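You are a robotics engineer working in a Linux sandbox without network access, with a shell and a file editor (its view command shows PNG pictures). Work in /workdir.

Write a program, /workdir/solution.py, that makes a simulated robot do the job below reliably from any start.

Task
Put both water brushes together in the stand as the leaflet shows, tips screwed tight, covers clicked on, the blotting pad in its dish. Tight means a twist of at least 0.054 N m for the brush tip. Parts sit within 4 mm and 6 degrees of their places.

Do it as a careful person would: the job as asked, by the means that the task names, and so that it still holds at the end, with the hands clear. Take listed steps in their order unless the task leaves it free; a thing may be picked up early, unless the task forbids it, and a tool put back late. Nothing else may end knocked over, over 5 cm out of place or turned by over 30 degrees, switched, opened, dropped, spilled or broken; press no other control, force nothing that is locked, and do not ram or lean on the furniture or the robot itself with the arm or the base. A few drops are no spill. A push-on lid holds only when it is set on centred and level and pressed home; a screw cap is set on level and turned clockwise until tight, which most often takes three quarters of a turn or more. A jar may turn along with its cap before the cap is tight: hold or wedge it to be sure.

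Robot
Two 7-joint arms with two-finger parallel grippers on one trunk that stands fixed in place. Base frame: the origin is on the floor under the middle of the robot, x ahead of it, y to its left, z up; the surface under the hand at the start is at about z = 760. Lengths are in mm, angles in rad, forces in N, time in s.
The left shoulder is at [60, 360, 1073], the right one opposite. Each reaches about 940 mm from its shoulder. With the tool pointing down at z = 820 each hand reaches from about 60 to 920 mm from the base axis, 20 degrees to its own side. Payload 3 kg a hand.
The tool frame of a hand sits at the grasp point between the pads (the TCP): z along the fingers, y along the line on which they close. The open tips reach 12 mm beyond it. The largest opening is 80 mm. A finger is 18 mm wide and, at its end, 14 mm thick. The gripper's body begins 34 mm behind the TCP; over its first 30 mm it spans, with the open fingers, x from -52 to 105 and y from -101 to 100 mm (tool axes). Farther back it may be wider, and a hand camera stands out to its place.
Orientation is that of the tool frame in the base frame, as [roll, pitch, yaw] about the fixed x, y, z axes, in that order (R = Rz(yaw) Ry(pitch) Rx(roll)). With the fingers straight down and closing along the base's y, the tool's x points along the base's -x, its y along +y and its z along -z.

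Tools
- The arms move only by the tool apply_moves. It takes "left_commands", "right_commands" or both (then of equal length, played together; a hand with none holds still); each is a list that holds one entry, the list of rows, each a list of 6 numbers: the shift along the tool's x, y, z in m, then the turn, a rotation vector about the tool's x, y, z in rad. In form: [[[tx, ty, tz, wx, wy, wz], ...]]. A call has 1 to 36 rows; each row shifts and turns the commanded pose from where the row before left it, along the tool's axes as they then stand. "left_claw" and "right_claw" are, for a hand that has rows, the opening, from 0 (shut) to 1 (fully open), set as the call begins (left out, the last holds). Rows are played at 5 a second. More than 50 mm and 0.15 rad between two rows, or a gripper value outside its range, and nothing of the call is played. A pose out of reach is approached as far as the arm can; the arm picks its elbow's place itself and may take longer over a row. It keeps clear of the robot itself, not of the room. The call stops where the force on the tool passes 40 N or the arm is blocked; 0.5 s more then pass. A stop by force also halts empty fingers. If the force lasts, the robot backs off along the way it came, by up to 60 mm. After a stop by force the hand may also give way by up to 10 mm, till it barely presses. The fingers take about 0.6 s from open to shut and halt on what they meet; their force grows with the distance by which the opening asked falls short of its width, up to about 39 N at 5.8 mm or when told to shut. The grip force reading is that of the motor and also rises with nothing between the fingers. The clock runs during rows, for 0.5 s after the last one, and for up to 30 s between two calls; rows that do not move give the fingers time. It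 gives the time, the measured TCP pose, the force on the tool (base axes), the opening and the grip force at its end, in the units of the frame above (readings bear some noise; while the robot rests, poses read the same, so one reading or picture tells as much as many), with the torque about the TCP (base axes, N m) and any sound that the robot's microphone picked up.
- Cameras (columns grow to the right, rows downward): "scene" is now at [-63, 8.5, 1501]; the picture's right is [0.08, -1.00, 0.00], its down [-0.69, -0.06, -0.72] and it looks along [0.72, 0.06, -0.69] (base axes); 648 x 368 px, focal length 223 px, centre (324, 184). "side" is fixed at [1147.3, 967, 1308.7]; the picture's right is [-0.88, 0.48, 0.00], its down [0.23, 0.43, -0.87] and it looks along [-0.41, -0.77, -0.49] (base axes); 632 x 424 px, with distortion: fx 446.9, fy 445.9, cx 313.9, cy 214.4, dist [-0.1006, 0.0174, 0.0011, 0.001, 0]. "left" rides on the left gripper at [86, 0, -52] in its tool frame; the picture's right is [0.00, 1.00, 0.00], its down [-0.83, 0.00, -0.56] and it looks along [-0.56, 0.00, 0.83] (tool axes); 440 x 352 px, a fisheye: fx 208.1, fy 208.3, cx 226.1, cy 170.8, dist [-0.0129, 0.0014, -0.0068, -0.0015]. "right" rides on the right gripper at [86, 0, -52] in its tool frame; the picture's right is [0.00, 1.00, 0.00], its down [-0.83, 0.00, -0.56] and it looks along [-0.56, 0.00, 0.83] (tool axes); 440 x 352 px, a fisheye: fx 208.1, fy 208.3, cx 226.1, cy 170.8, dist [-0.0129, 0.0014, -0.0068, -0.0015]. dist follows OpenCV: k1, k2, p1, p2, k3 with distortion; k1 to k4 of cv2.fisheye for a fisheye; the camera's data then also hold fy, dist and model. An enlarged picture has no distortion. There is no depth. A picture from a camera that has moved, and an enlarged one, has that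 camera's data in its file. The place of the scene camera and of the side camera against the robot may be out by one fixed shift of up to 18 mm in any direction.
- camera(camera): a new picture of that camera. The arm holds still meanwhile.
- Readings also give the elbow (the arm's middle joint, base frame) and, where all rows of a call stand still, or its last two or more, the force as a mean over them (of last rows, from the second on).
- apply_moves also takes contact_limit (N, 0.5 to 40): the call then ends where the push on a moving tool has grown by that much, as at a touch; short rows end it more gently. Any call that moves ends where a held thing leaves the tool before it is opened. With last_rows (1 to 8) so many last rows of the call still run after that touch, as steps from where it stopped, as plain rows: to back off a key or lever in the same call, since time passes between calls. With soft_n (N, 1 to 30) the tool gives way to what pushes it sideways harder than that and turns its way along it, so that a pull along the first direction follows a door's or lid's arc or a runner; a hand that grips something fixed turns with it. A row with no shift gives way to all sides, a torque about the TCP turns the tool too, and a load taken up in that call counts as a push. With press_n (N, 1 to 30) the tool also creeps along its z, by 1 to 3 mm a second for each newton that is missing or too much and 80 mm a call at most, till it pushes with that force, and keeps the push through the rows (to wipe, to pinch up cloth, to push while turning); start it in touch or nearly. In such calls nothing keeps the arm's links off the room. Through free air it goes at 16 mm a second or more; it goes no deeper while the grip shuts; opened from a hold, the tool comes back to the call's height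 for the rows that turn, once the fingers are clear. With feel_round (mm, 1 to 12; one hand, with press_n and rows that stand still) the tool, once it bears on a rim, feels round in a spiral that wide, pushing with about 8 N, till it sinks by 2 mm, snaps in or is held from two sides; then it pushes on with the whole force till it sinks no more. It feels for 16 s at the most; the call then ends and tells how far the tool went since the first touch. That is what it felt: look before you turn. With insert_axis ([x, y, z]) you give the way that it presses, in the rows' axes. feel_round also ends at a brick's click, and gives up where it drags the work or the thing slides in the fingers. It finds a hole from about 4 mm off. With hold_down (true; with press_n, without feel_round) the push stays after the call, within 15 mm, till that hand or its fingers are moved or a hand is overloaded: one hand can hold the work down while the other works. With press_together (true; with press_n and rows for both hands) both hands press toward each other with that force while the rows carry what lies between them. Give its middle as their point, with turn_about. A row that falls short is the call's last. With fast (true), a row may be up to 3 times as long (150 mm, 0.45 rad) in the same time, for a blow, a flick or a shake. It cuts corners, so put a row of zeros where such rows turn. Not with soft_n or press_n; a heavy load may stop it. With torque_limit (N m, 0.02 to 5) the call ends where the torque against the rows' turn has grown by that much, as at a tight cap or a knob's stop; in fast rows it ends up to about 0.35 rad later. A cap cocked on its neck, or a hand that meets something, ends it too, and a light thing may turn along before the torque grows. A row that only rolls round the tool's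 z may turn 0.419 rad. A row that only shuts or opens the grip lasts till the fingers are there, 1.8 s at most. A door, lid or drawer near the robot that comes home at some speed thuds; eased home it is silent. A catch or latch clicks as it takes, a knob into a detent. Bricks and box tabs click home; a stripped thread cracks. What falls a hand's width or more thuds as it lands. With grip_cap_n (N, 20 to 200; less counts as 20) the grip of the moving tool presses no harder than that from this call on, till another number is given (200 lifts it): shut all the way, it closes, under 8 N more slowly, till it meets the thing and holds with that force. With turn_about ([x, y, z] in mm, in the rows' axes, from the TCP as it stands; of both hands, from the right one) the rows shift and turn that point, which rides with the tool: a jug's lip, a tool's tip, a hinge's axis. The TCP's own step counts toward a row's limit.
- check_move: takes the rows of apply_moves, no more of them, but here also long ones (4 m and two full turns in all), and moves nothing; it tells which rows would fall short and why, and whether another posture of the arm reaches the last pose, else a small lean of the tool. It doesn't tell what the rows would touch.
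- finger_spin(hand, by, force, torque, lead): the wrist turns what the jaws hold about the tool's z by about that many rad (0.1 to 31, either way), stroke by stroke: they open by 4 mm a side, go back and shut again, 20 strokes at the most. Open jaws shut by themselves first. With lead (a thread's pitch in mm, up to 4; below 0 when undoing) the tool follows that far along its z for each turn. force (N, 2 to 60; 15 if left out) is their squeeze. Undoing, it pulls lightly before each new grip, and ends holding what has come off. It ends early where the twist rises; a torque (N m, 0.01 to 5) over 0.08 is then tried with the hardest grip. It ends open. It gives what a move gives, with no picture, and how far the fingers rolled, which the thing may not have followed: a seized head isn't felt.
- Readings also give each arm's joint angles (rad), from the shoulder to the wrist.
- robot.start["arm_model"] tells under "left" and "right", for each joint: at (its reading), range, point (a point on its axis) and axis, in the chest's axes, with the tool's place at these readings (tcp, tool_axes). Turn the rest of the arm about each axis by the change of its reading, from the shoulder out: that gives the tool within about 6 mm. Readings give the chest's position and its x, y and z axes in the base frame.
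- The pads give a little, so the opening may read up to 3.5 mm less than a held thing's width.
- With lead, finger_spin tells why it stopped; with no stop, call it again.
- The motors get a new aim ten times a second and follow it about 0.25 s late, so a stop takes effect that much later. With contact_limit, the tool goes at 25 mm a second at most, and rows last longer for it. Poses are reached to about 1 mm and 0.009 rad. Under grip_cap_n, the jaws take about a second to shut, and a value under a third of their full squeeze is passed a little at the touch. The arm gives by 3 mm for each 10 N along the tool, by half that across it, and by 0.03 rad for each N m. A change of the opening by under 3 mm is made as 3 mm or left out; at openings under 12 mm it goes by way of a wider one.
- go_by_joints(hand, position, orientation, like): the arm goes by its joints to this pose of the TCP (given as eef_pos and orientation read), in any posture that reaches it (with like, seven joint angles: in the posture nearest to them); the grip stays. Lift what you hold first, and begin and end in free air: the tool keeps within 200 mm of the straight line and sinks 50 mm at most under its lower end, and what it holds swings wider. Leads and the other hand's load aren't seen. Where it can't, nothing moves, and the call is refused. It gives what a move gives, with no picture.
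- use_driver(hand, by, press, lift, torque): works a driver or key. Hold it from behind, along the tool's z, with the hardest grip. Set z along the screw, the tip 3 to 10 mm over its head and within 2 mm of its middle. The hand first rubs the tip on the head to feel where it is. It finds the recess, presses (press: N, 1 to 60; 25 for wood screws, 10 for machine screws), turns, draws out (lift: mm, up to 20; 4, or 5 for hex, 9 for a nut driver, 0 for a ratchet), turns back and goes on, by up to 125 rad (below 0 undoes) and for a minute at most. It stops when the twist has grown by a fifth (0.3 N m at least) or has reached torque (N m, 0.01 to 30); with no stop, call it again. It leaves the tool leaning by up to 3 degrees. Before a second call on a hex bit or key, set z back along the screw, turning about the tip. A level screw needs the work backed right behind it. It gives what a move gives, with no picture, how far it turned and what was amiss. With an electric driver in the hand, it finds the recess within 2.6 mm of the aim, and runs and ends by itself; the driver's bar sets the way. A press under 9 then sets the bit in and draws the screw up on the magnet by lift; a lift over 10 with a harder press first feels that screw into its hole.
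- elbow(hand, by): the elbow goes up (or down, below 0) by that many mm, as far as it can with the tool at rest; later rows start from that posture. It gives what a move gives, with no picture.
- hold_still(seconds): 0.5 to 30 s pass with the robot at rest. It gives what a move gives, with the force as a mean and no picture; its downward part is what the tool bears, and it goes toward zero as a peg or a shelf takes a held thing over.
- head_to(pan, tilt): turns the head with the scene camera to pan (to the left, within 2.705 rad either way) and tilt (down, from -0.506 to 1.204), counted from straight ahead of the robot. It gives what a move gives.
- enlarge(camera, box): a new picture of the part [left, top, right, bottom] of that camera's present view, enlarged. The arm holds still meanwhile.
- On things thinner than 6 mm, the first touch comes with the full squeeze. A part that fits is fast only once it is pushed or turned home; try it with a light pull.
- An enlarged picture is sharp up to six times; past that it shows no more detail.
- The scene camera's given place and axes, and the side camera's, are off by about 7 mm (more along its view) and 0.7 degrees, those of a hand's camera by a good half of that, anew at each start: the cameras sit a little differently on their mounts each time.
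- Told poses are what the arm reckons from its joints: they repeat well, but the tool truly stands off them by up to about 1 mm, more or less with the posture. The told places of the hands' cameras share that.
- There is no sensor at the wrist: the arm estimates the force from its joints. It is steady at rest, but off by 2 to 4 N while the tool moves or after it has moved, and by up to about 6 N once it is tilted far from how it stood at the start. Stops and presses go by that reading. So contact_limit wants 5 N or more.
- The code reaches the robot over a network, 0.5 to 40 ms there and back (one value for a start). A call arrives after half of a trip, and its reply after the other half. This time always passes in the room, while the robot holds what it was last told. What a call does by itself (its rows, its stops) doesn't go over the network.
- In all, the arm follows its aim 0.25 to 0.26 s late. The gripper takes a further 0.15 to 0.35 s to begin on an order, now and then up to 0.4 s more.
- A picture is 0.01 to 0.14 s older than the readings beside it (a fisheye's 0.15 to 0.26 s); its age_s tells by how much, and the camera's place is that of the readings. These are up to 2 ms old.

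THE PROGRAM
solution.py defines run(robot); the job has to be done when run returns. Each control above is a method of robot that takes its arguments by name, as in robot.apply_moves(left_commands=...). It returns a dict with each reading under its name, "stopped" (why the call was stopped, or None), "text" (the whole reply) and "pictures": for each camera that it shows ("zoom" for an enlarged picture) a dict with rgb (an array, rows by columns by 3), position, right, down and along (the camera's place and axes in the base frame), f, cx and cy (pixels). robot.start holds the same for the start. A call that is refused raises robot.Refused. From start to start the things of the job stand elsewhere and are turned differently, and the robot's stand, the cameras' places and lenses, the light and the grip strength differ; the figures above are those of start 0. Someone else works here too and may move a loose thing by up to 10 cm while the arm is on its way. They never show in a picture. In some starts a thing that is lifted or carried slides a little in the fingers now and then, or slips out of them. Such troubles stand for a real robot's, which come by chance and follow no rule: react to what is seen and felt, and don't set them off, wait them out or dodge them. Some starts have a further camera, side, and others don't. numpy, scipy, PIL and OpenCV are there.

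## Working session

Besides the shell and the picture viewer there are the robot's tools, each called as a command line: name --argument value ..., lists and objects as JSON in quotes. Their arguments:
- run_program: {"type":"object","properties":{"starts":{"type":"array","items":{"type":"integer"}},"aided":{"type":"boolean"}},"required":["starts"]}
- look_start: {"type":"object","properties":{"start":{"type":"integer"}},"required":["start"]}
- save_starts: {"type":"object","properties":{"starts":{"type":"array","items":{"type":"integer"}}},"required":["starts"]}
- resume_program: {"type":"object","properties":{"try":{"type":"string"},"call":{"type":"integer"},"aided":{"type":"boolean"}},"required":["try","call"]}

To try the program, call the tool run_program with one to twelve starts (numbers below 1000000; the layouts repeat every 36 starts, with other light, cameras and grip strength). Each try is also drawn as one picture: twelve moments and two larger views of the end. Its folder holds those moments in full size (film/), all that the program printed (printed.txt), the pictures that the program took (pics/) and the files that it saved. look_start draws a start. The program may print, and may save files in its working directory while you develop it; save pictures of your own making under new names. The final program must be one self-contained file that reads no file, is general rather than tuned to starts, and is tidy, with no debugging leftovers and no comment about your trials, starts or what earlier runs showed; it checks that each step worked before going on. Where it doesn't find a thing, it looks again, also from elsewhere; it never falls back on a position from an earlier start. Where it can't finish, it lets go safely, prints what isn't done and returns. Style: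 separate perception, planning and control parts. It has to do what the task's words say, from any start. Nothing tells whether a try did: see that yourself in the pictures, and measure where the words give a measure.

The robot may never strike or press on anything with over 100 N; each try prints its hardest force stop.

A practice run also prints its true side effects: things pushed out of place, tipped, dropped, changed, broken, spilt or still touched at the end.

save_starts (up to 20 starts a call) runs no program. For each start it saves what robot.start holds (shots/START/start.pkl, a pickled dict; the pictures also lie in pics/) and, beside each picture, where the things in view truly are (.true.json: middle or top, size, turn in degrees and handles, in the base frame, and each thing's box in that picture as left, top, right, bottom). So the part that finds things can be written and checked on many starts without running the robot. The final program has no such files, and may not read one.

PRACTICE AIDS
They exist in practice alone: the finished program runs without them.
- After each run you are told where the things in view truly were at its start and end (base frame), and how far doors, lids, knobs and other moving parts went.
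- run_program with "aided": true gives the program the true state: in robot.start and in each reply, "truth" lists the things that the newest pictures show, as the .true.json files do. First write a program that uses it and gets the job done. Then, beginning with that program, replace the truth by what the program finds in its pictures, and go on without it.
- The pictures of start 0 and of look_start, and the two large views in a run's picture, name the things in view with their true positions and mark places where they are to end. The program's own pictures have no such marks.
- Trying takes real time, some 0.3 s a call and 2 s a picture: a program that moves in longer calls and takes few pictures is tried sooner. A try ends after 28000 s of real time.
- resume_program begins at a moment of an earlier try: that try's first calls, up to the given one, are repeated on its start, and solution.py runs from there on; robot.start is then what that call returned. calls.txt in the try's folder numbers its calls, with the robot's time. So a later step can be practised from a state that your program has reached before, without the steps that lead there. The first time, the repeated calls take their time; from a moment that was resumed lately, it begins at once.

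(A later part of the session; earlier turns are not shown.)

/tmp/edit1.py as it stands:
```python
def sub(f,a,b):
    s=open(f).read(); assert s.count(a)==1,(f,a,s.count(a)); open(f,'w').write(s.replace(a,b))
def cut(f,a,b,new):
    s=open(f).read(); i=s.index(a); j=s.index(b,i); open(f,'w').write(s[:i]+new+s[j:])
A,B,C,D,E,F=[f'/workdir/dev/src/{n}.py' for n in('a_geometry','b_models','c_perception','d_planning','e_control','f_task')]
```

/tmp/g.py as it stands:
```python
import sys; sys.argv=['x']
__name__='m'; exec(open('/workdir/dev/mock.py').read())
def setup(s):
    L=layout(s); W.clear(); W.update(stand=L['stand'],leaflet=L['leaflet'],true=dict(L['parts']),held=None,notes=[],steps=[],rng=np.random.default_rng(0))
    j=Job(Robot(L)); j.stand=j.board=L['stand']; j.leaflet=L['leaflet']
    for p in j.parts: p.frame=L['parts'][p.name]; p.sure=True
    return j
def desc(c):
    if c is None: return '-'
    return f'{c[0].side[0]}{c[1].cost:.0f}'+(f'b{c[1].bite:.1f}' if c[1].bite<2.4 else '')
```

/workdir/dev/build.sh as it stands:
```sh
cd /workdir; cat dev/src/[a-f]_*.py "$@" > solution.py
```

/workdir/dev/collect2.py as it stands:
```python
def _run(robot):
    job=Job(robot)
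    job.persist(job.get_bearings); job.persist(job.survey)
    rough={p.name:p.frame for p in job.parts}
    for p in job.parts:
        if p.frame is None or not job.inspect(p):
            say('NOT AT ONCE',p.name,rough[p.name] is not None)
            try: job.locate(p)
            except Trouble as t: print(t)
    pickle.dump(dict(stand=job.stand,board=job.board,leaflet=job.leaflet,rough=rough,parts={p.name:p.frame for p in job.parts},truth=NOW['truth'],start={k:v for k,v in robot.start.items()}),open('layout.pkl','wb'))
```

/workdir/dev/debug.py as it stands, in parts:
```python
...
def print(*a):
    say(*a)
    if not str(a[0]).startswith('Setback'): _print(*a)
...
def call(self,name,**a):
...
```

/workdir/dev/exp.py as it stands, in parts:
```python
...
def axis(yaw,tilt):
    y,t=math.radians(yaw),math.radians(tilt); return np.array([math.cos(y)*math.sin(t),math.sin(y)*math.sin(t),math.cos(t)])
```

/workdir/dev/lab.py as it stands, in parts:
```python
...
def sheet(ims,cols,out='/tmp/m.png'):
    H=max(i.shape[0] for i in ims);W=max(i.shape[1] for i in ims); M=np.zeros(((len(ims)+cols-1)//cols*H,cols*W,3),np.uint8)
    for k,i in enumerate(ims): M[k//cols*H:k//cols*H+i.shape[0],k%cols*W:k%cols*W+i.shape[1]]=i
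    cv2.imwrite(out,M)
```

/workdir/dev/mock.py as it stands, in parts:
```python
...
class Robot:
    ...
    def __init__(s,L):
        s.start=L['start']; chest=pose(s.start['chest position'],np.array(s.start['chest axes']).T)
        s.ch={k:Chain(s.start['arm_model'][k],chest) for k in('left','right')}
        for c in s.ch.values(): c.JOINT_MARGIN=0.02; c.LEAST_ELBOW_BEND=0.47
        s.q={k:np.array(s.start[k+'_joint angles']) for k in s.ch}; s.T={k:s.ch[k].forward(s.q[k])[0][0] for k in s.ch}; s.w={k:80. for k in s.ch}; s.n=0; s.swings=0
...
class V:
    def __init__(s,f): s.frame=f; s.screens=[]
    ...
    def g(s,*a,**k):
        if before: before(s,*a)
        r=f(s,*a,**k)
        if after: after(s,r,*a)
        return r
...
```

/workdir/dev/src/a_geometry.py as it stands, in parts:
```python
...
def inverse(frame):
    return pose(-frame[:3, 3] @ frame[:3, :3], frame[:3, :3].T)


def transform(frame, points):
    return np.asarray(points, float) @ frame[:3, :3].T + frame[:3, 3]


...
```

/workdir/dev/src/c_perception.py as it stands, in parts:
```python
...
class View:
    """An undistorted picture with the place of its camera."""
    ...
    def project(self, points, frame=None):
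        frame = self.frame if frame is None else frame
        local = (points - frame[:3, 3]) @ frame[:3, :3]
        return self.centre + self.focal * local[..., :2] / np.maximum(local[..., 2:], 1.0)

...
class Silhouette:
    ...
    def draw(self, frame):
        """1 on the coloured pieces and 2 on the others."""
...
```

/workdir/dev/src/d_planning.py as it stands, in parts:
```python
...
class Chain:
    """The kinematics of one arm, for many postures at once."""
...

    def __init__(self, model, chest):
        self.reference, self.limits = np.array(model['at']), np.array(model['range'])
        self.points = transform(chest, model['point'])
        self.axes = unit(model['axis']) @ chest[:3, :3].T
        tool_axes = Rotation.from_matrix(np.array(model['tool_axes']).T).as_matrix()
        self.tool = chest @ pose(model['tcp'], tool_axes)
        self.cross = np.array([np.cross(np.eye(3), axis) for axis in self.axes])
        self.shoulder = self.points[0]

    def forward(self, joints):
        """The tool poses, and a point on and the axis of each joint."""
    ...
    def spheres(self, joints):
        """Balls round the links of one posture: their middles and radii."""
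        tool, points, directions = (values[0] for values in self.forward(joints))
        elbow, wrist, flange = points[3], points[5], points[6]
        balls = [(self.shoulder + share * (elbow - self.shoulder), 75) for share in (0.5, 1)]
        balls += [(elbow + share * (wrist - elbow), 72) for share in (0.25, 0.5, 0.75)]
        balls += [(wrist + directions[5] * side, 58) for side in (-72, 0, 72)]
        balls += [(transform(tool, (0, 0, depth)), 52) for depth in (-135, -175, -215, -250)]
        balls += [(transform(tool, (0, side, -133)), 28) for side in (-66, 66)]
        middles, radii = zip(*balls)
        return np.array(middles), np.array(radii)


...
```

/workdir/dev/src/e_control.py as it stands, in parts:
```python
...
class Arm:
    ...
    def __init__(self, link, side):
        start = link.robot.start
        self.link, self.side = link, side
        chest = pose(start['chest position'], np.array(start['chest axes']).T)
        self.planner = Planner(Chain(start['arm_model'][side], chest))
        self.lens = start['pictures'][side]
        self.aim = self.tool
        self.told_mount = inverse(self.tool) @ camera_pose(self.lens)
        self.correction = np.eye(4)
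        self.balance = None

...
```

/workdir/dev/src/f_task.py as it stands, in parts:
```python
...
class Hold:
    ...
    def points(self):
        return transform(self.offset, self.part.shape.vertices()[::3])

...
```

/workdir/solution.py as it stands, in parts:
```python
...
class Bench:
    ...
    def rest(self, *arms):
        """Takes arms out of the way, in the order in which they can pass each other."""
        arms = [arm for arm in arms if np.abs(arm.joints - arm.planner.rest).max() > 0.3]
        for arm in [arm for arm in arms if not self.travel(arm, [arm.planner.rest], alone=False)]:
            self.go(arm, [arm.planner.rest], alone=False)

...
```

View /tmp/m.png

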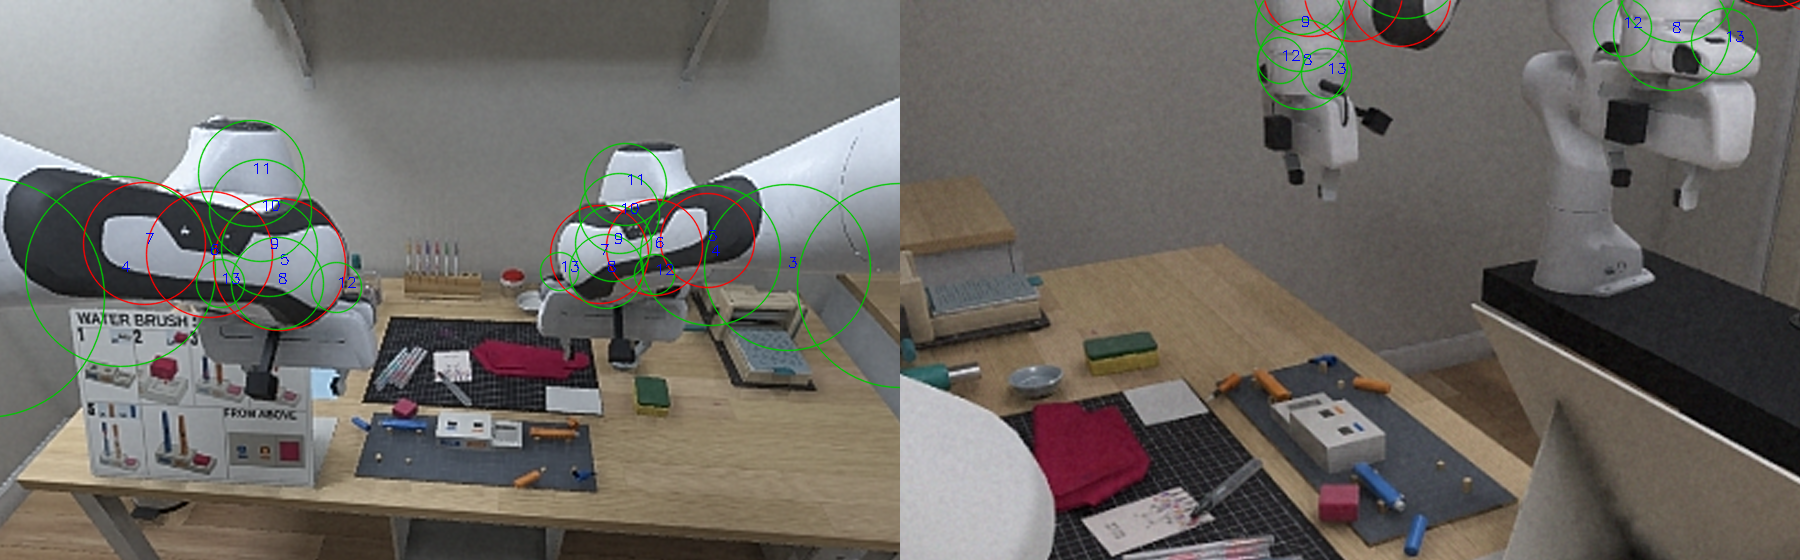

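```bash
cd /workdir && cat > /tmp/e4.py <<'E'
exec(open('/tmp/edit1.py').read())
cut(D,'''        elbow, wrist, flange = points[3], points[5], points[6]''','''        balls += [(transform(tool, (0, 0, depth)), 52)''','''        elbow, wrist = points[3], points[5]
        forearm, plate = directions[4] * np.sign(directions[4] @ (elbow - wrist)), directions[5] * self.plate_side
        balls = [(self.shoulder + share * (elbow - self.shoulder), 75) for share in (0.5, 1)]
        balls += [(wrist + forearm * along + plate * aside, radius) for along, aside, radius in
                  ((310, 0, 70), (255, 0, 66), (200, 15, 66), (140, 55, 56), (75, 78, 52), (0, 72, 58), (0, 0, 60))]
''')
sub(D,'''    def __init__(self, model, chest):
''','''    def __init__(self, model, chest, plate_side):
        """The forearm ends in a plate beside the wrist; plate_side is its sign along the sixth axis."""
        self.plate_side = plate_side
''')
sub(E,"Chain(start['arm_model'][side], chest)","Chain(start['arm_model'][side], chest, -1 if side == 'left' else 1)")
E
python3 /tmp/e4.py; sed -i "s/Chain(s.start\['arm_model'\]\[k\],chest)/Chain(s.start['arm_model'][k],chest,1)/" dev/mock.py
cat > /tmp/j.py <<'E'
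exec(open('/tmp/g.py').read())
ims=[]
for s,cam in ((2,'scene'),(7,'scene'),(10,'scene'),(3,'side'),(4,'side'),(9,'side')):
    j=setup(s); P=j.link.robot.start['pictures']
    print([np.round(a.planner.chain.forward(a.joints)[2][0,5],1) for a in j.arms])
    if cam not in P: continue
    v=View(P[cam]); sc=1.0; im=draw(v,[],sc)
    for a in j.arms:
        M,R=a.planner.chain.spheres(a.joints)
        for k,(m,r) in enumerate(zip(M,R)):
            if k<2: continue
            u=(v.project(m)+.5)*sc; d=transform(inverse(v.frame),m)[2]
            if d>100: cv2.circle(im,tuple(u.astype(int)),int(r*v.focal/d*sc),(0,0,255) if k<9 else (0,200,0),1,cv2.LINE_AA)
    ims.append(im[:260])
sheet(ims,3)
E
python3 /tmp/j.py; python3 /tmp/i.py 1:5 | cut -c1-150
```

```text
[array([ 0.6,  0.8, -0. ]), array([-0.,  1., -0.])]
[array([ 0.3,  0.9, -0. ]), array([-0.1,  1. , -0. ])]
[array([ 0.1,  1. , -0. ]), array([-0.2,  1. , -0. ])]
[array([ 0.1,  1. , -0. ]), array([-0.4,  0.9, -0. ])]
[array([ 0.4,  0.9, -0. ]), array([-0.1,  1. , -0. ])]
[array([ 0.3,  0.9, -0. ]), array([-0.3,  1. , -0. ])]
1 blue cover rel [ 76.84  87.99 -31.99] axis [ 0.39 -0.92  0.  ] leaflet rel [-113.52  218.37  -40.  ] 2.52632177285394
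 clear 294 in reach 36 no leaflet 46
 nearest 755.1384971424908 [ 0.33 -0.35 -0.88] 0.7243082175548299
   11.7 b1.2 [ 0.1  -0.22 -0.97] [ 0.38 -0.89  0.24] [(0, 0, -99, 0), (0, 0, -99, 0)]
   11.7 b1.2 [ 0.1  -0.22 -0.97] [-0.38  0.89 -0.24] [(0, 0, -99, 0), (0, 0, -99, 0)]
   15.0 b1.1 [ 0.15 -0.19 -0.97] [ 0.61 -0.75  0.24] [(14, 0, -99, 0), (0, 0, -99, 0)]
   15.0 b1.1 [ 0.15 -0.19 -0.97] [-0.61  0.75 -0.24] [(19, 19, 14, 3), (0, 0, -99, 0)]
   16.1 b1.1 [ 0.15 -0.19 -0.97] [ 0.61 -0.75  0.24] [(0, 0, -99, 0), (0, 0, -99, 0)]
   16.2 b1.1 [ 0.15 -0.19 -0.97] [-0.61  0.75 -0.24] [(19, 0, -99, 0), (0, 0, -99, 0)]
```

View /tmp/m.png

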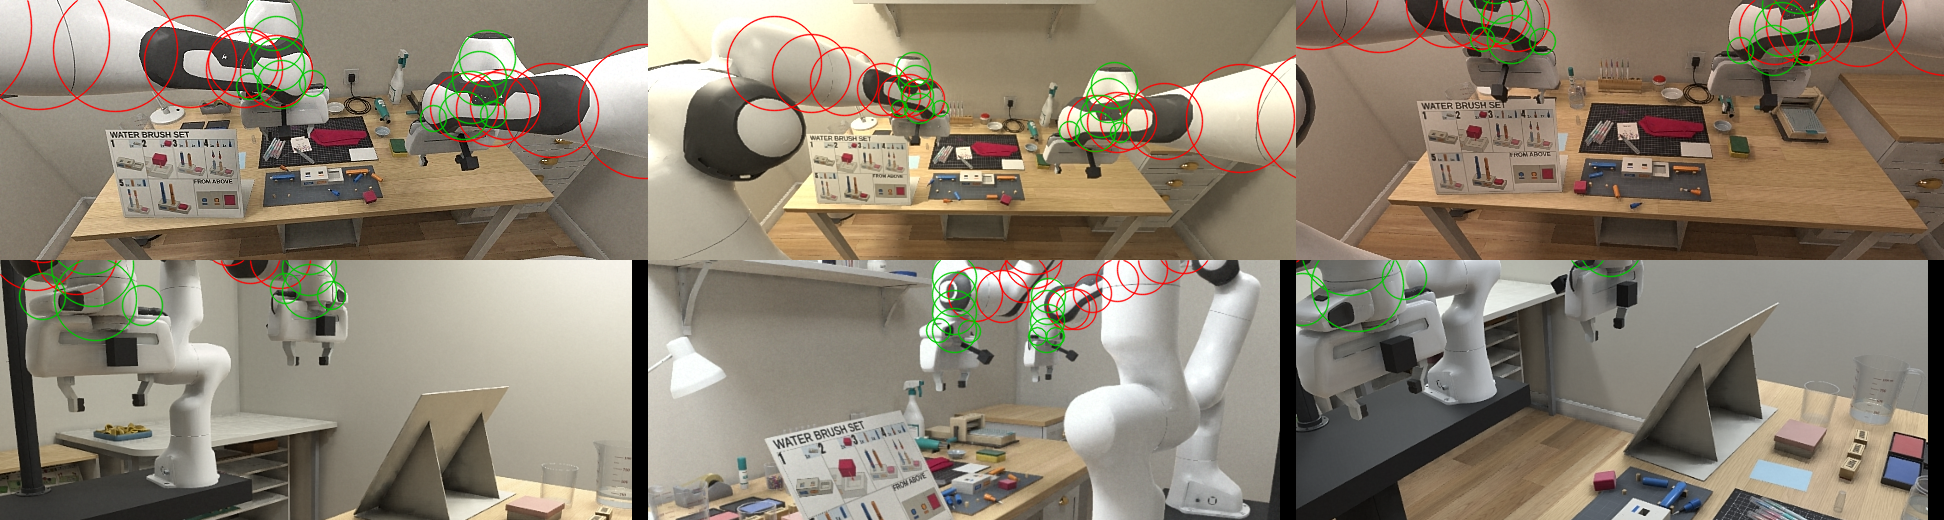

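```bash
cd /workdir && cat >> dev/collect2.py <<'E'
    job.rest(*job.arms); job.link.call('head_to',pan=2.6,tilt=-0.4)
E
sh dev/build.sh dev/debug.py dev/collect2.py; python3 -c "import ast;ast.parse(open('solution.py').read())"
```

```text
(no output)
```

run_program --starts '[12,13,14,15,16,17,18,19,20,21,22,23]' --aided true

```text
start 12: the program ran to its end; ended at 302 s after 246 calls; force stops 0; side effects: none; picture: runs/030_start12/film.png
truly, at the start (base frame, mm): blotting pad middle [653.0, -65.0, 776.0], turned -16.0 degrees; brush barrel middle [790.0, 130.0, 780.0], turned 180.0 degrees; brush barrel middle [790.0, -170.0, 780.0], turned 0.0 degrees; brush tip middle [859.0, 232.0, 766.0], turned 3.0 degrees; brush cover middle [707.0, 47.0, 773.0], turned -106.0 degrees; brush tip middle [658.0, 62.0, 771.0], turned 113.0 degrees; brush cover middle [727.0, -288.0, 768.0], turned -37.0 degrees
truly, at the end (base frame, mm): blotting pad middle [653.0, -65.0, 776.0], turned -16.0 degrees; brush barrel middle [790.0, 130.0, 780.0], turned 180.0 degrees; brush barrel middle [790.0, -170.0, 780.0], turned 0.0 degrees; brush tip middle [859.0, 232.0, 766.0], turned 3.0 degrees; brush cover middle [707.0, 47.0, 773.0], turned -106.0 degrees; brush tip middle [658.0, 62.0, 771.0], turned 113.0 degrees; brush cover middle [727.0, -288.0, 768.0], turned -37.0 degrees; water brush leaflet middle [758.0, 475.0, 893.0], turned -88.0 degrees
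setbacks 0 cpu 19

start 13: the program ran to its end; ended at 284 s after 236 calls; force stops 0; side effects: none; picture: runs/030_start13/film.png
truly, at the start (base frame, mm): blotting pad middle [552.0, 148.0, 775.0], turned 106.0 degrees; brush barrel middle [690.0, 130.0, 780.0], turned -180.0 degrees; brush barrel middle [690.0, -170.0, 780.0], turned 0.0 degrees; brush tip middle [748.0, 58.0, 768.0], turned 39.0 degrees; brush cover middle [515.0, -20.0, 767.0], turned 59.0 degrees; brush tip middle [749.0, 28.0, 768.0], turned 38.0 degrees; brush cover middle [632.0, -178.0, 773.0], turned 87.0 degrees; water brush leaflet middle [655.0, 468.0, 893.0], turned -88.0 degrees; brush stand middle [680.0, -23.0, 783.0], turned -90.0 degrees; project board middle [650.0, -20.0, 770.0], turned -90.0 degrees; blank white card middle [817.0, -216.0, 765.0], its own corners [[775.0, -272.0, 765.0], [857.0, -273.0, 765.0], [859.0, -160.0, 765.0], [777.0, -159.0, 765.0]], 100% lying open; sponge middle [830.0, -375.0, 776.0]
truly, at the end (base frame, mm): blotting pad middle [552.0, 148.0, 775.0], turned 106.0 degrees; brush barrel middle [690.0, 130.0, 780.0], turned -180.0 degrees; brush barrel middle [690.0, -170.0, 780.0], turned 0.0 degrees; brush tip middle [748.0, 58.0, 768.0], turned 39.0 degrees; brush cover middle [515.0, -20.0, 767.0], turned 59.0 degrees; brush tip middle [749.0, 28.0, 768.0], turned 38.0 degrees; brush cover middle [632.0, -178.0, 773.0], turned 87.0 degrees; water brush leaflet middle [655.0, 468.0, 893.0], turned -88.0 degrees
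setbacks 0 cpu 19

start 14: the program ran to its end; ended at 287 s after 240 calls; force stops 0; side effects: none; picture: runs/030_start14/film.png
truly, at the start (base frame, mm): blotting pad middle [514.0, 144.0, 777.0], turned 0.0 degrees; brush barrel middle [640.0, 230.0, 780.0], turned 180.0 degrees; brush barrel middle [640.0, -70.0, 780.0], turned 0.0 degrees; brush tip middle [596.0, 183.0, 772.0], turned -1.0 degrees; brush cover middle [526.0, 0.0, 773.0], turned 3.0 degrees; brush tip middle [499.0, 265.0, 770.0], turned -175.0 degrees; brush cover middle [541.0, 48.0, 773.0], turned -15.0 degrees; water brush leaflet middle [623.0, 593.0, 893.0], turned -90.0 degrees; blank white card middle [767.0, -116.0, 765.0], its own corners [[725.0, -172.0, 765.0], [807.0, -173.0, 765.0], [809.0, -60.0, 765.0], [727.0, -59.0, 765.0]], 100% lying open; sponge middle [780.0, -275.0, 776.0]; blue card middle [785.0, 435.0, 760.0], its own corners [[726.0, 472.0, 760.0], [731.0, 390.0, 760.0], [844.0, 398.0, 760.0], [839.0, 480.0, 760.0]], 100% lying open; brush stand middle [630.0, 77.0, 783.0], turned -90.0 degrees; project board middle [600.0, 80.0, 770.0], turned -90.0 degrees; harbour brush pen middle [838.0, 280.0, 770.0], turned -105.0 degrees; gift box lid middle [785.0, 580.0, 788.0], turned -94.0 degrees; ink mixing dish middle [905.0, -235.0, 773.0], turned -90.0 degrees
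truly, at the end (base frame, mm): blotting pad middle [514.0, 144.0, 777.0], turned 0.0 degrees; brush barrel middle [640.0, 230.0, 780.0], turned 180.0 degrees; brush barrel middle [640.0, -70.0, 780.0], turned 0.0 degrees; brush tip middle [596.0, 183.0, 772.0], turned -1.0 degrees; brush cover middle [526.0, 0.0, 773.0], turned 3.0 degrees; brush tip middle [499.0, 265.0, 770.0], turned -175.0 degrees; brush cover middle [541.0, 48.0, 773.0], turned -15.0 degrees; water brush leaflet middle [623.0, 593.0, 893.0], turned -90.0 degrees
truly, parts that move: embossing folder turns from 0 (shut) to 104 (open) degrees: -0 at the start, -0 to -0 on the way, -0 at the end; press bed slides from 0 (shut) to 235 (open) mm: 0 at the start, 0 to 0 on the way, 0 at the end
setbacks 0 cpu 20

start 15: the program ran to its end; ended at 297 s after 239 calls; force stops 0; side effects: none; picture: runs/030_start15/film.png
truly, at the start (base frame, mm): blotting pad middle [619.0, -113.0, 777.0], turned 16.0 degrees; brush barrel middle [740.0, 79.0, 780.0], turned 180.0 degrees; brush barrel middle [740.0, -220.0, 780.0], turned 0.0 degrees; brush tip middle [696.0, 138.0, 772.0], turned 129.0 degrees; brush cover middle [802.0, -96.0, 770.0], turned 54.0 degrees; brush tip middle [669.0, -240.0, 772.0], turned 153.0 degrees; brush cover middle [675.0, -341.0, 768.0], turned -113.0 degrees; project board middle [700.0, -70.0, 770.0], turned -90.0 degrees; brush stand middle [730.0, -74.0, 783.0], turned -90.0 degrees; water brush leaflet middle [662.0, 403.0, 893.0], turned -90.0 degrees
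truly, at the end (base frame, mm): blotting pad middle [619.0, -113.0, 777.0], turned 16.0 degrees; brush barrel middle [740.0, 79.0, 780.0], turned 180.0 degrees; brush barrel middle [740.0, -220.0, 780.0], turned 0.0 degrees; brush tip middle [696.0, 138.0, 772.0], turned 129.0 degrees; brush cover middle [802.0, -96.0, 770.0], turned 54.0 degrees; brush tip middle [669.0, -240.0, 772.0], turned 153.0 degrees; brush cover middle [675.0, -341.0, 768.0], turned -113.0 degrees; water brush leaflet middle [662.0, 403.0, 893.0], turned -90.0 degrees
setbacks 0 cpu 20

start 16: the program ran to its end; ended at 288 s after 239 calls; force stops 0; side effects: none; picture: runs/030_start16/film.png
truly, at the start (base frame, mm): blotting pad middle [683.0, -280.0, 777.0], turned -128.0 degrees; brush barrel middle [790.0, 30.0, 780.0], turned -180.0 degrees; brush barrel middle [790.0, -270.0, 780.0], turned 0.0 degrees; brush tip middle [635.0, -102.0, 766.0], turned -44.0 degrees; brush cover middle [688.0, -194.0, 774.0], turned 21.0 degrees; brush tip middle [667.0, -37.0, 772.0], turned 139.0 degrees; brush cover middle [838.0, -257.0, 774.0], turned -21.0 degrees
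truly, at the end (base frame, mm): blotting pad middle [683.0, -280.0, 777.0], turned -128.0 degrees; brush barrel middle [790.0, 30.0, 780.0], turned -180.0 degrees; brush barrel middle [790.0, -270.0, 780.0], turned 0.0 degrees; brush tip middle [635.0, -102.0, 766.0], turned -44.0 degrees; brush cover middle [688.0, -194.0, 774.0], turned 21.0 degrees; brush tip middle [667.0, -37.0, 772.0], turned 139.0 degrees; brush cover middle [838.0, -257.0, 774.0], turned -21.0 degrees
setbacks 0 cpu 19

start 17: the program ran to its end; ended at 284 s after 236 calls; force stops 0; side effects: none; picture: runs/030_start17/film.png
truly, at the start (base frame, mm): blotting pad middle [539.0, 170.0, 777.0], turned -98.0 degrees; brush barrel middle [640.0, 229.0, 780.0], turned 180.0 degrees; brush barrel middle [640.0, -70.0, 780.0], turned 0.0 degrees; brush tip middle [525.0, 244.0, 772.0], turned 79.0 degrees; brush cover middle [524.0, 283.0, 773.0], turned 54.0 degrees; brush tip middle [573.0, -123.0, 772.0], turned -63.0 degrees; brush cover middle [568.0, -15.0, 773.0], turned 96.0 degrees; sponge middle [780.0, -275.0, 776.0]; blank white card middle [767.0, -116.0, 765.0], its own corners [[725.0, -172.0, 765.0], [807.0, -173.0, 765.0], [809.0, -60.0, 765.0], [727.0, -59.0, 765.0]], 100% lying open; brush stand middle [630.0, 76.0, 783.0], turned -90.0 degrees; water brush leaflet middle [596.0, 561.0, 893.0], turned -88.0 degrees; project board middle [600.0, 80.0, 770.0], turned -90.0 degrees; water brush middle [764.0, 131.0, 772.0], turned 146.0 degrees; brush head middle [820.0, 172.0, 772.0], turned 149.0 degrees; blue card middle [785.0, 435.0, 760.0], its own corners [[726.0, 472.0, 760.0], [731.0, 390.0, 760.0], [844.0, 398.0, 760.0], [839.0,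 480.0, 760.0]], 100% lying open; harbour brush pen middle [839.0, 280.0, 770.0], turned -105.0 degrees
truly, at the end (base frame, mm): blotting pad middle [539.0, 170.0, 777.0], turned -98.0 degrees; brush barrel middle [640.0, 229.0, 780.0], turned 180.0 degrees; brush barrel middle [640.0, -70.0, 780.0], turned 0.0 degrees; brush tip middle [525.0, 244.0, 772.0], turned 79.0 degrees; brush cover middle [524.0, 283.0, 773.0], turned 54.0 degrees; brush tip middle [573.0, -123.0, 772.0], turned -63.0 degrees; brush cover middle [568.0, -15.0, 773.0], turned 96.0 degrees; water brush leaflet middle [596.0, 561.0, 893.0], turned -88.0 degrees
truly, parts that move: embossing folder turns from 0 (shut) to 104 (open) degrees: -0 at the start, -0 to -0 on the way, -0 at the end; press bed slides from 0 (shut) to 235 (open) mm: 0 at the start, 0 to 0 on the way, 0 at the end
setbacks 0 cpu 20

start 18: the program ran to its end; ended at 295 s after 246 calls; force stops 0; side effects: none; picture: runs/030_start18/film.png
truly, at the start (base frame, mm): blotting pad middle [593.0, 4.0, 777.0], turned 53.0 degrees; brush barrel middle [690.0, 79.0, 780.0], turned 180.0 degrees; brush barrel middle [690.0, -220.0, 780.0], turned 0.0 degrees; brush tip middle [628.0, -229.0, 772.0], turned -140.0 degrees; brush cover middle [641.0, 90.0, 774.0], turned -5.0 degrees; brush tip middle [623.0, -83.0, 772.0], turned -58.0 degrees; brush cover middle [573.0, -88.0, 774.0], turned -30.0 degrees; water brush leaflet middle [630.0, 435.0, 893.0], turned -86.0 degrees; brush stand middle [680.0, -74.0, 783.0], turned -90.0 degrees; project board middle [650.0, -70.0, 770.0], turned -90.0 degrees; blank white card middle [817.0, -266.0, 765.0], its own corners [[775.0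, -322.0, 765.0], [857.0, -323.0, 765.0], [859.0, -210.0, 765.0], [777.0, -209.0, 765.0]], 100% lying open; blue card middle [835.0, 285.0, 760.0], its own corners [[776.0, 322.0, 760.0], [781.0, 240.0, 760.0], [894.0, 248.0, 760.0], [889.0, 330.0, 760.0]], 100% lying open; water brush middle [814.0, -19.0, 772.0], turned 146.0 degrees; sponge middle [830.0, -425.0, 776.0]
truly, at the end (base frame, mm): blotting pad middle [593.0, 4.0, 777.0], turned 53.0 degrees; brush barrel middle [690.0, 79.0, 780.0], turned 180.0 degrees; brush barrel middle [690.0, -220.0, 780.0], turned 0.0 degrees; brush tip middle [628.0, -229.0, 772.0], turned -140.0 degrees; brush cover middle [641.0, 90.0, 774.0], turned -5.0 degrees; brush tip middle [623.0, -83.0, 772.0], turned -58.0 degrees; brush cover middle [573.0, -88.0, 774.0], turned -30.0 degrees; water brush leaflet middle [630.0, 435.0, 893.0], turned -86.0 degrees
setbacks 0 cpu 20

start 19: the program ran to its end; ended at 305 s after 242 calls; force stops 0; side effects: none; picture: runs/030_start19/film.png
truly, at the start (base frame, mm): blotting pad middle [602.0, -240.0, 775.0], turned 166.0 degrees; brush barrel middle [740.0, 29.0, 780.0], turned 180.0 degrees; brush barrel middle [740.0, -270.0, 780.0], turned 0.0 degrees; brush tip middle [699.0, 61.0, 772.0], turned 112.0 degrees; brush cover middle [799.0, 80.0, 773.0], turned 9.0 degrees; brush tip middle [663.0, -96.0, 772.0], turned -89.0 degrees; brush cover middle [615.0, -290.0, 773.0], turned 97.0 degrees; water brush leaflet middle [697.0, 389.0, 893.0], turned -87.0 degrees; brush stand middle [730.0, -124.0, 783.0], turned -90.0 degrees; project board middle [700.0, -120.0, 770.0], turned -90.0 degrees; blue card middle [885.0, 235.0, 760.0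], its own corners [[826.0, 272.0, 760.0], [831.0, 190.0, 760.0], [944.0, 198.0, 760.0], [939.0, 280.0, 760.0]], 100% lying open; water brush middle [864.0, -69.0, 772.0], turned 146.0 degrees
truly, at the end (base frame, mm): blotting pad middle [602.0, -240.0, 775.0], turned 166.0 degrees; brush barrel middle [740.0, 29.0, 780.0], turned 180.0 degrees; brush barrel middle [740.0, -270.0, 780.0], turned 0.0 degrees; brush tip middle [699.0, 61.0, 772.0], turned 112.0 degrees; brush cover middle [799.0, 80.0, 773.0], turned 9.0 degrees; brush tip middle [663.0, -96.0, 772.0], turned -89.0 degrees; brush cover middle [615.0, -290.0, 773.0], turned 97.0 degrees; water brush leaflet middle [697.0, 389.0, 893.0], turned -87.0 degrees
setbacks 0 cpu 19

start 20: the program ran to its end; ended at 294 s after 247 calls; force stops 0; side effects: none; picture: runs/030_start20/film.png
truly, at the start (base frame, mm): blotting pad middle [689.0, -169.0, 777.0], turned 134.0 degrees; brush barrel middle [790.0, 80.0, 780.0], turned -180.0 degrees; brush barrel middle [790.0, -220.0, 780.0], turned 0.0 degrees; brush tip middle [682.0, -19.0, 772.0], turned 148.0 degrees; brush cover middle [740.0, 38.0, 773.0], turned -65.0 degrees; brush tip middle [851.0, 36.0, 771.0], turned -41.0 degrees; brush cover middle [839.0, -208.0, 773.0], turned 37.0 degrees; water brush leaflet middle [746.0, 391.0, 893.0], turned -93.0 degrees; project board middle [750.0, -70.0, 770.0], turned -90.0 degrees; brush stand middle [780.0, -73.0, 783.0], turned -90.0 degrees
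truly, at the end (base frame, mm): blotting pad middle [689.0, -169.0, 777.0], turned 134.0 degrees; brush barrel middle [790.0, 80.0, 780.0], turned -180.0 degrees; brush barrel middle [790.0, -220.0, 780.0], turned 0.0 degrees; brush tip middle [682.0, -19.0, 772.0], turned 148.0 degrees; brush cover middle [740.0, 38.0, 773.0], turned -65.0 degrees; brush tip middle [851.0, 36.0, 771.0], turned -41.0 degrees; brush cover middle [839.0, -208.0, 773.0], turned 37.0 degrees
setbacks 0 cpu 19

start 21: the program ran to its end; ended at 306 s after 249 calls; force stops 0; side effects: none; picture: runs/030_start21/film.png
truly, at the start (base frame, mm): blotting pad middle [598.0, 110.0, 777.0], turned -72.0 degrees; brush barrel middle [690.0, 179.0, 780.0], turned 180.0 degrees; brush barrel middle [690.0, -120.0, 780.0], turned 0.0 degrees; brush tip middle [595.0, 267.0, 766.0], turned 89.0 degrees; brush cover middle [743.0, 100.0, 773.0], turned -33.0 degrees; brush tip middle [555.0, -60.0, 770.0], turned -174.0 degrees; brush cover middle [735.0, -92.0, 774.0], turned 10.0 degrees; water brush leaflet middle [627.0, 497.0, 893.0], turned -90.0 degrees; sponge middle [830.0, -325.0, 776.0]; blank white card middle [817.0, -166.0, 765.0], its own corners [[775.0, -222.0, 765.0], [857.0, -223.0, 765.0], [859.0, -110.0, 765.0], [777.0, -109.0, 765.0]], 100% lying open; brush stand middle [680.0, 26.0, 783.0], turned -90.0 degrees; project board middle [650.0, 30.0, 770.0], turned -90.0 degrees
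truly, at the end (base frame, mm): blotting pad middle [598.0, 110.0, 777.0], turned -72.0 degrees; brush barrel middle [690.0, 179.0, 780.0], turned 180.0 degrees; brush barrel middle [690.0, -120.0, 780.0], turned 0.0 degrees; brush tip middle [595.0, 267.0, 766.0], turned 89.0 degrees; brush cover middle [743.0, 100.0, 773.0], turned -33.0 degrees; brush tip middle [555.0, -60.0, 770.0], turned -174.0 degrees; brush cover middle [735.0, -92.0, 774.0], turned 10.0 degrees; water brush leaflet middle [627.0, 497.0, 893.0], turned -90.0 degrees
setbacks 0 cpu 28

start 22: the program ran to its end; ended at 303 s after 246 calls; force stops 0; side effects: none; picture: runs/030_start22/film.png
truly, at the start (base frame, mm): blotting pad middle [689.0, 0.0, 777.0], turned 104.0 degrees; brush barrel middle [790.0, 129.0, 780.0], turned 180.0 degrees; brush barrel middle [790.0, -170.0, 780.0], turned 0.0 degrees; brush tip middle [760.0, 147.0, 772.0], turned 92.0 degrees; brush cover middle [712.0, 87.0, 773.0], turned 72.0 degrees; brush tip middle [829.0, -202.0, 772.0], turned -169.0 degrees; brush cover middle [790.0, -295.0, 768.0], turned 132.0 degrees; project board middle [750.0, -20.0, 770.0], turned -90.0 degrees; brush stand middle [780.0, -24.0, 783.0], turned -90.0 degrees; water brush leaflet middle [724.0, 476.0, 893.0], turned -91.0 degrees
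truly, at the end (base frame, mm): blotting pad middle [689.0, 0.0, 777.0], turned 104.0 degrees; brush barrel middle [790.0, 129.0, 780.0], turned 180.0 degrees; brush barrel middle [790.0, -170.0, 780.0], turned 0.0 degrees; brush tip middle [760.0, 147.0, 772.0], turned 92.0 degrees; brush cover middle [712.0, 87.0, 773.0], turned 72.0 degrees; brush tip middle [829.0, -202.0, 772.0], turned -169.0 degrees; brush cover middle [790.0, -295.0, 768.0], turned 132.0 degrees; water brush leaflet middle [724.0, 476.0, 893.0], turned -91.0 degrees
setbacks 0 cpu 19

start 23: the program ran to its end; ended at 287 s after 235 calls; force stops 0; side effects: none; picture: runs/030_start23/film.png
truly, at the start (base frame, mm): blotting pad middle [506.0, 57.0, 776.0], turned 65.0 degrees; brush barrel middle [640.0, 230.0, 780.0], turned 180.0 degrees; brush barrel middle [640.0, -70.0, 780.0], turned 0.0 degrees; brush tip middle [590.0, 193.0, 772.0], turned -168.0 degrees; brush cover middle [488.0, 273.0, 768.0], turned 160.0 degrees; brush tip middle [587.0, 267.0, 772.0], turned 48.0 degrees; brush cover middle [581.0, -46.0, 773.0], turned 6.0 degrees; water brush leaflet middle [599.0, 604.0, 893.0], turned -91.0 degrees; brush stand middle [630.0, 77.0, 783.0], turned -90.0 degrees; project board middle [600.0, 80.0, 770.0], turned -90.0 degrees; blue card middle [785.0, 435.0, 760.0], its own corners [[726.0, 472.0, 760.0], [731.0, 390.0, 760.0], [844.0, 398.0, 760.0], [839.0, 480.0, 760.0]], 100% lying open; water brush middle [764.0, 131.0, 772.0], turned 146.0 degrees; blank white card middle [767.0, -116.0, 765.0], its own corners [[725.0, -172.0, 765.0], [807.0, -173.0, 765.0], [809.0, -60.0, 765.0], [727.0, -59.0, 765.0]], 100% lying open; sponge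 middle [780.0, -275.0, 776.0]
truly, at the end (base frame, mm): blotting pad middle [506.0, 57.0, 776.0], turned 65.0 degrees; brush barrel middle [640.0, 230.0, 780.0], turned 180.0 degrees; brush barrel middle [640.0, -70.0, 780.0], turned 0.0 degrees; brush tip middle [590.0, 193.0, 772.0], turned -168.0 degrees; brush cover middle [488.0, 273.0, 768.0], turned 160.0 degrees; brush tip middle [587.0, 267.0, 772.0], turned 48.0 degrees; brush cover middle [581.0, -46.0, 773.0], turned 6.0 degrees; water brush leaflet middle [599.0, 604.0, 893.0], turned -91.0 degrees
truly, parts that move: embossing folder turns from 0 (shut) to 104 (open) degrees: -0 at the start, -0 to -0 on the way, -0 at the end; press bed slides from 0 (shut) to 235 (open) mm: 0 at the start, 0 to 0 on the way, 0 at the end
setbacks 0 cpu 20
```

```bash
cd /workdir; ls; ls runs | tail -5; wc -l dev/src/*; cat dev/build.sh; ls /tmp/*.py
```

```text
dev
pics
runs
shots
solution.py
start0
summ.py
030_start19
030_start20
030_start21
030_start22
030_start23
   166 dev/src/a_geometry.py
   240 dev/src/b_models.py
   509 dev/src/c_perception.py
   444 dev/src/d_planning.py
   151 dev/src/e_control.py
   764 dev/src/f_task.py
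  2274 total
cd /workdir; cat dev/src/[a-f]_*.py "$@" > solution.py
/tmp/a.py
/tmp/b.py
/tmp/c.py
/tmp/d.py
/tmp/e2.py
/tmp/e3.py
/tmp/e4.py
/tmp/edit1.py
/tmp/g.py
/tmp/h.py
/tmp/i.py
/tmp/j.py
/tmp/t.py
```

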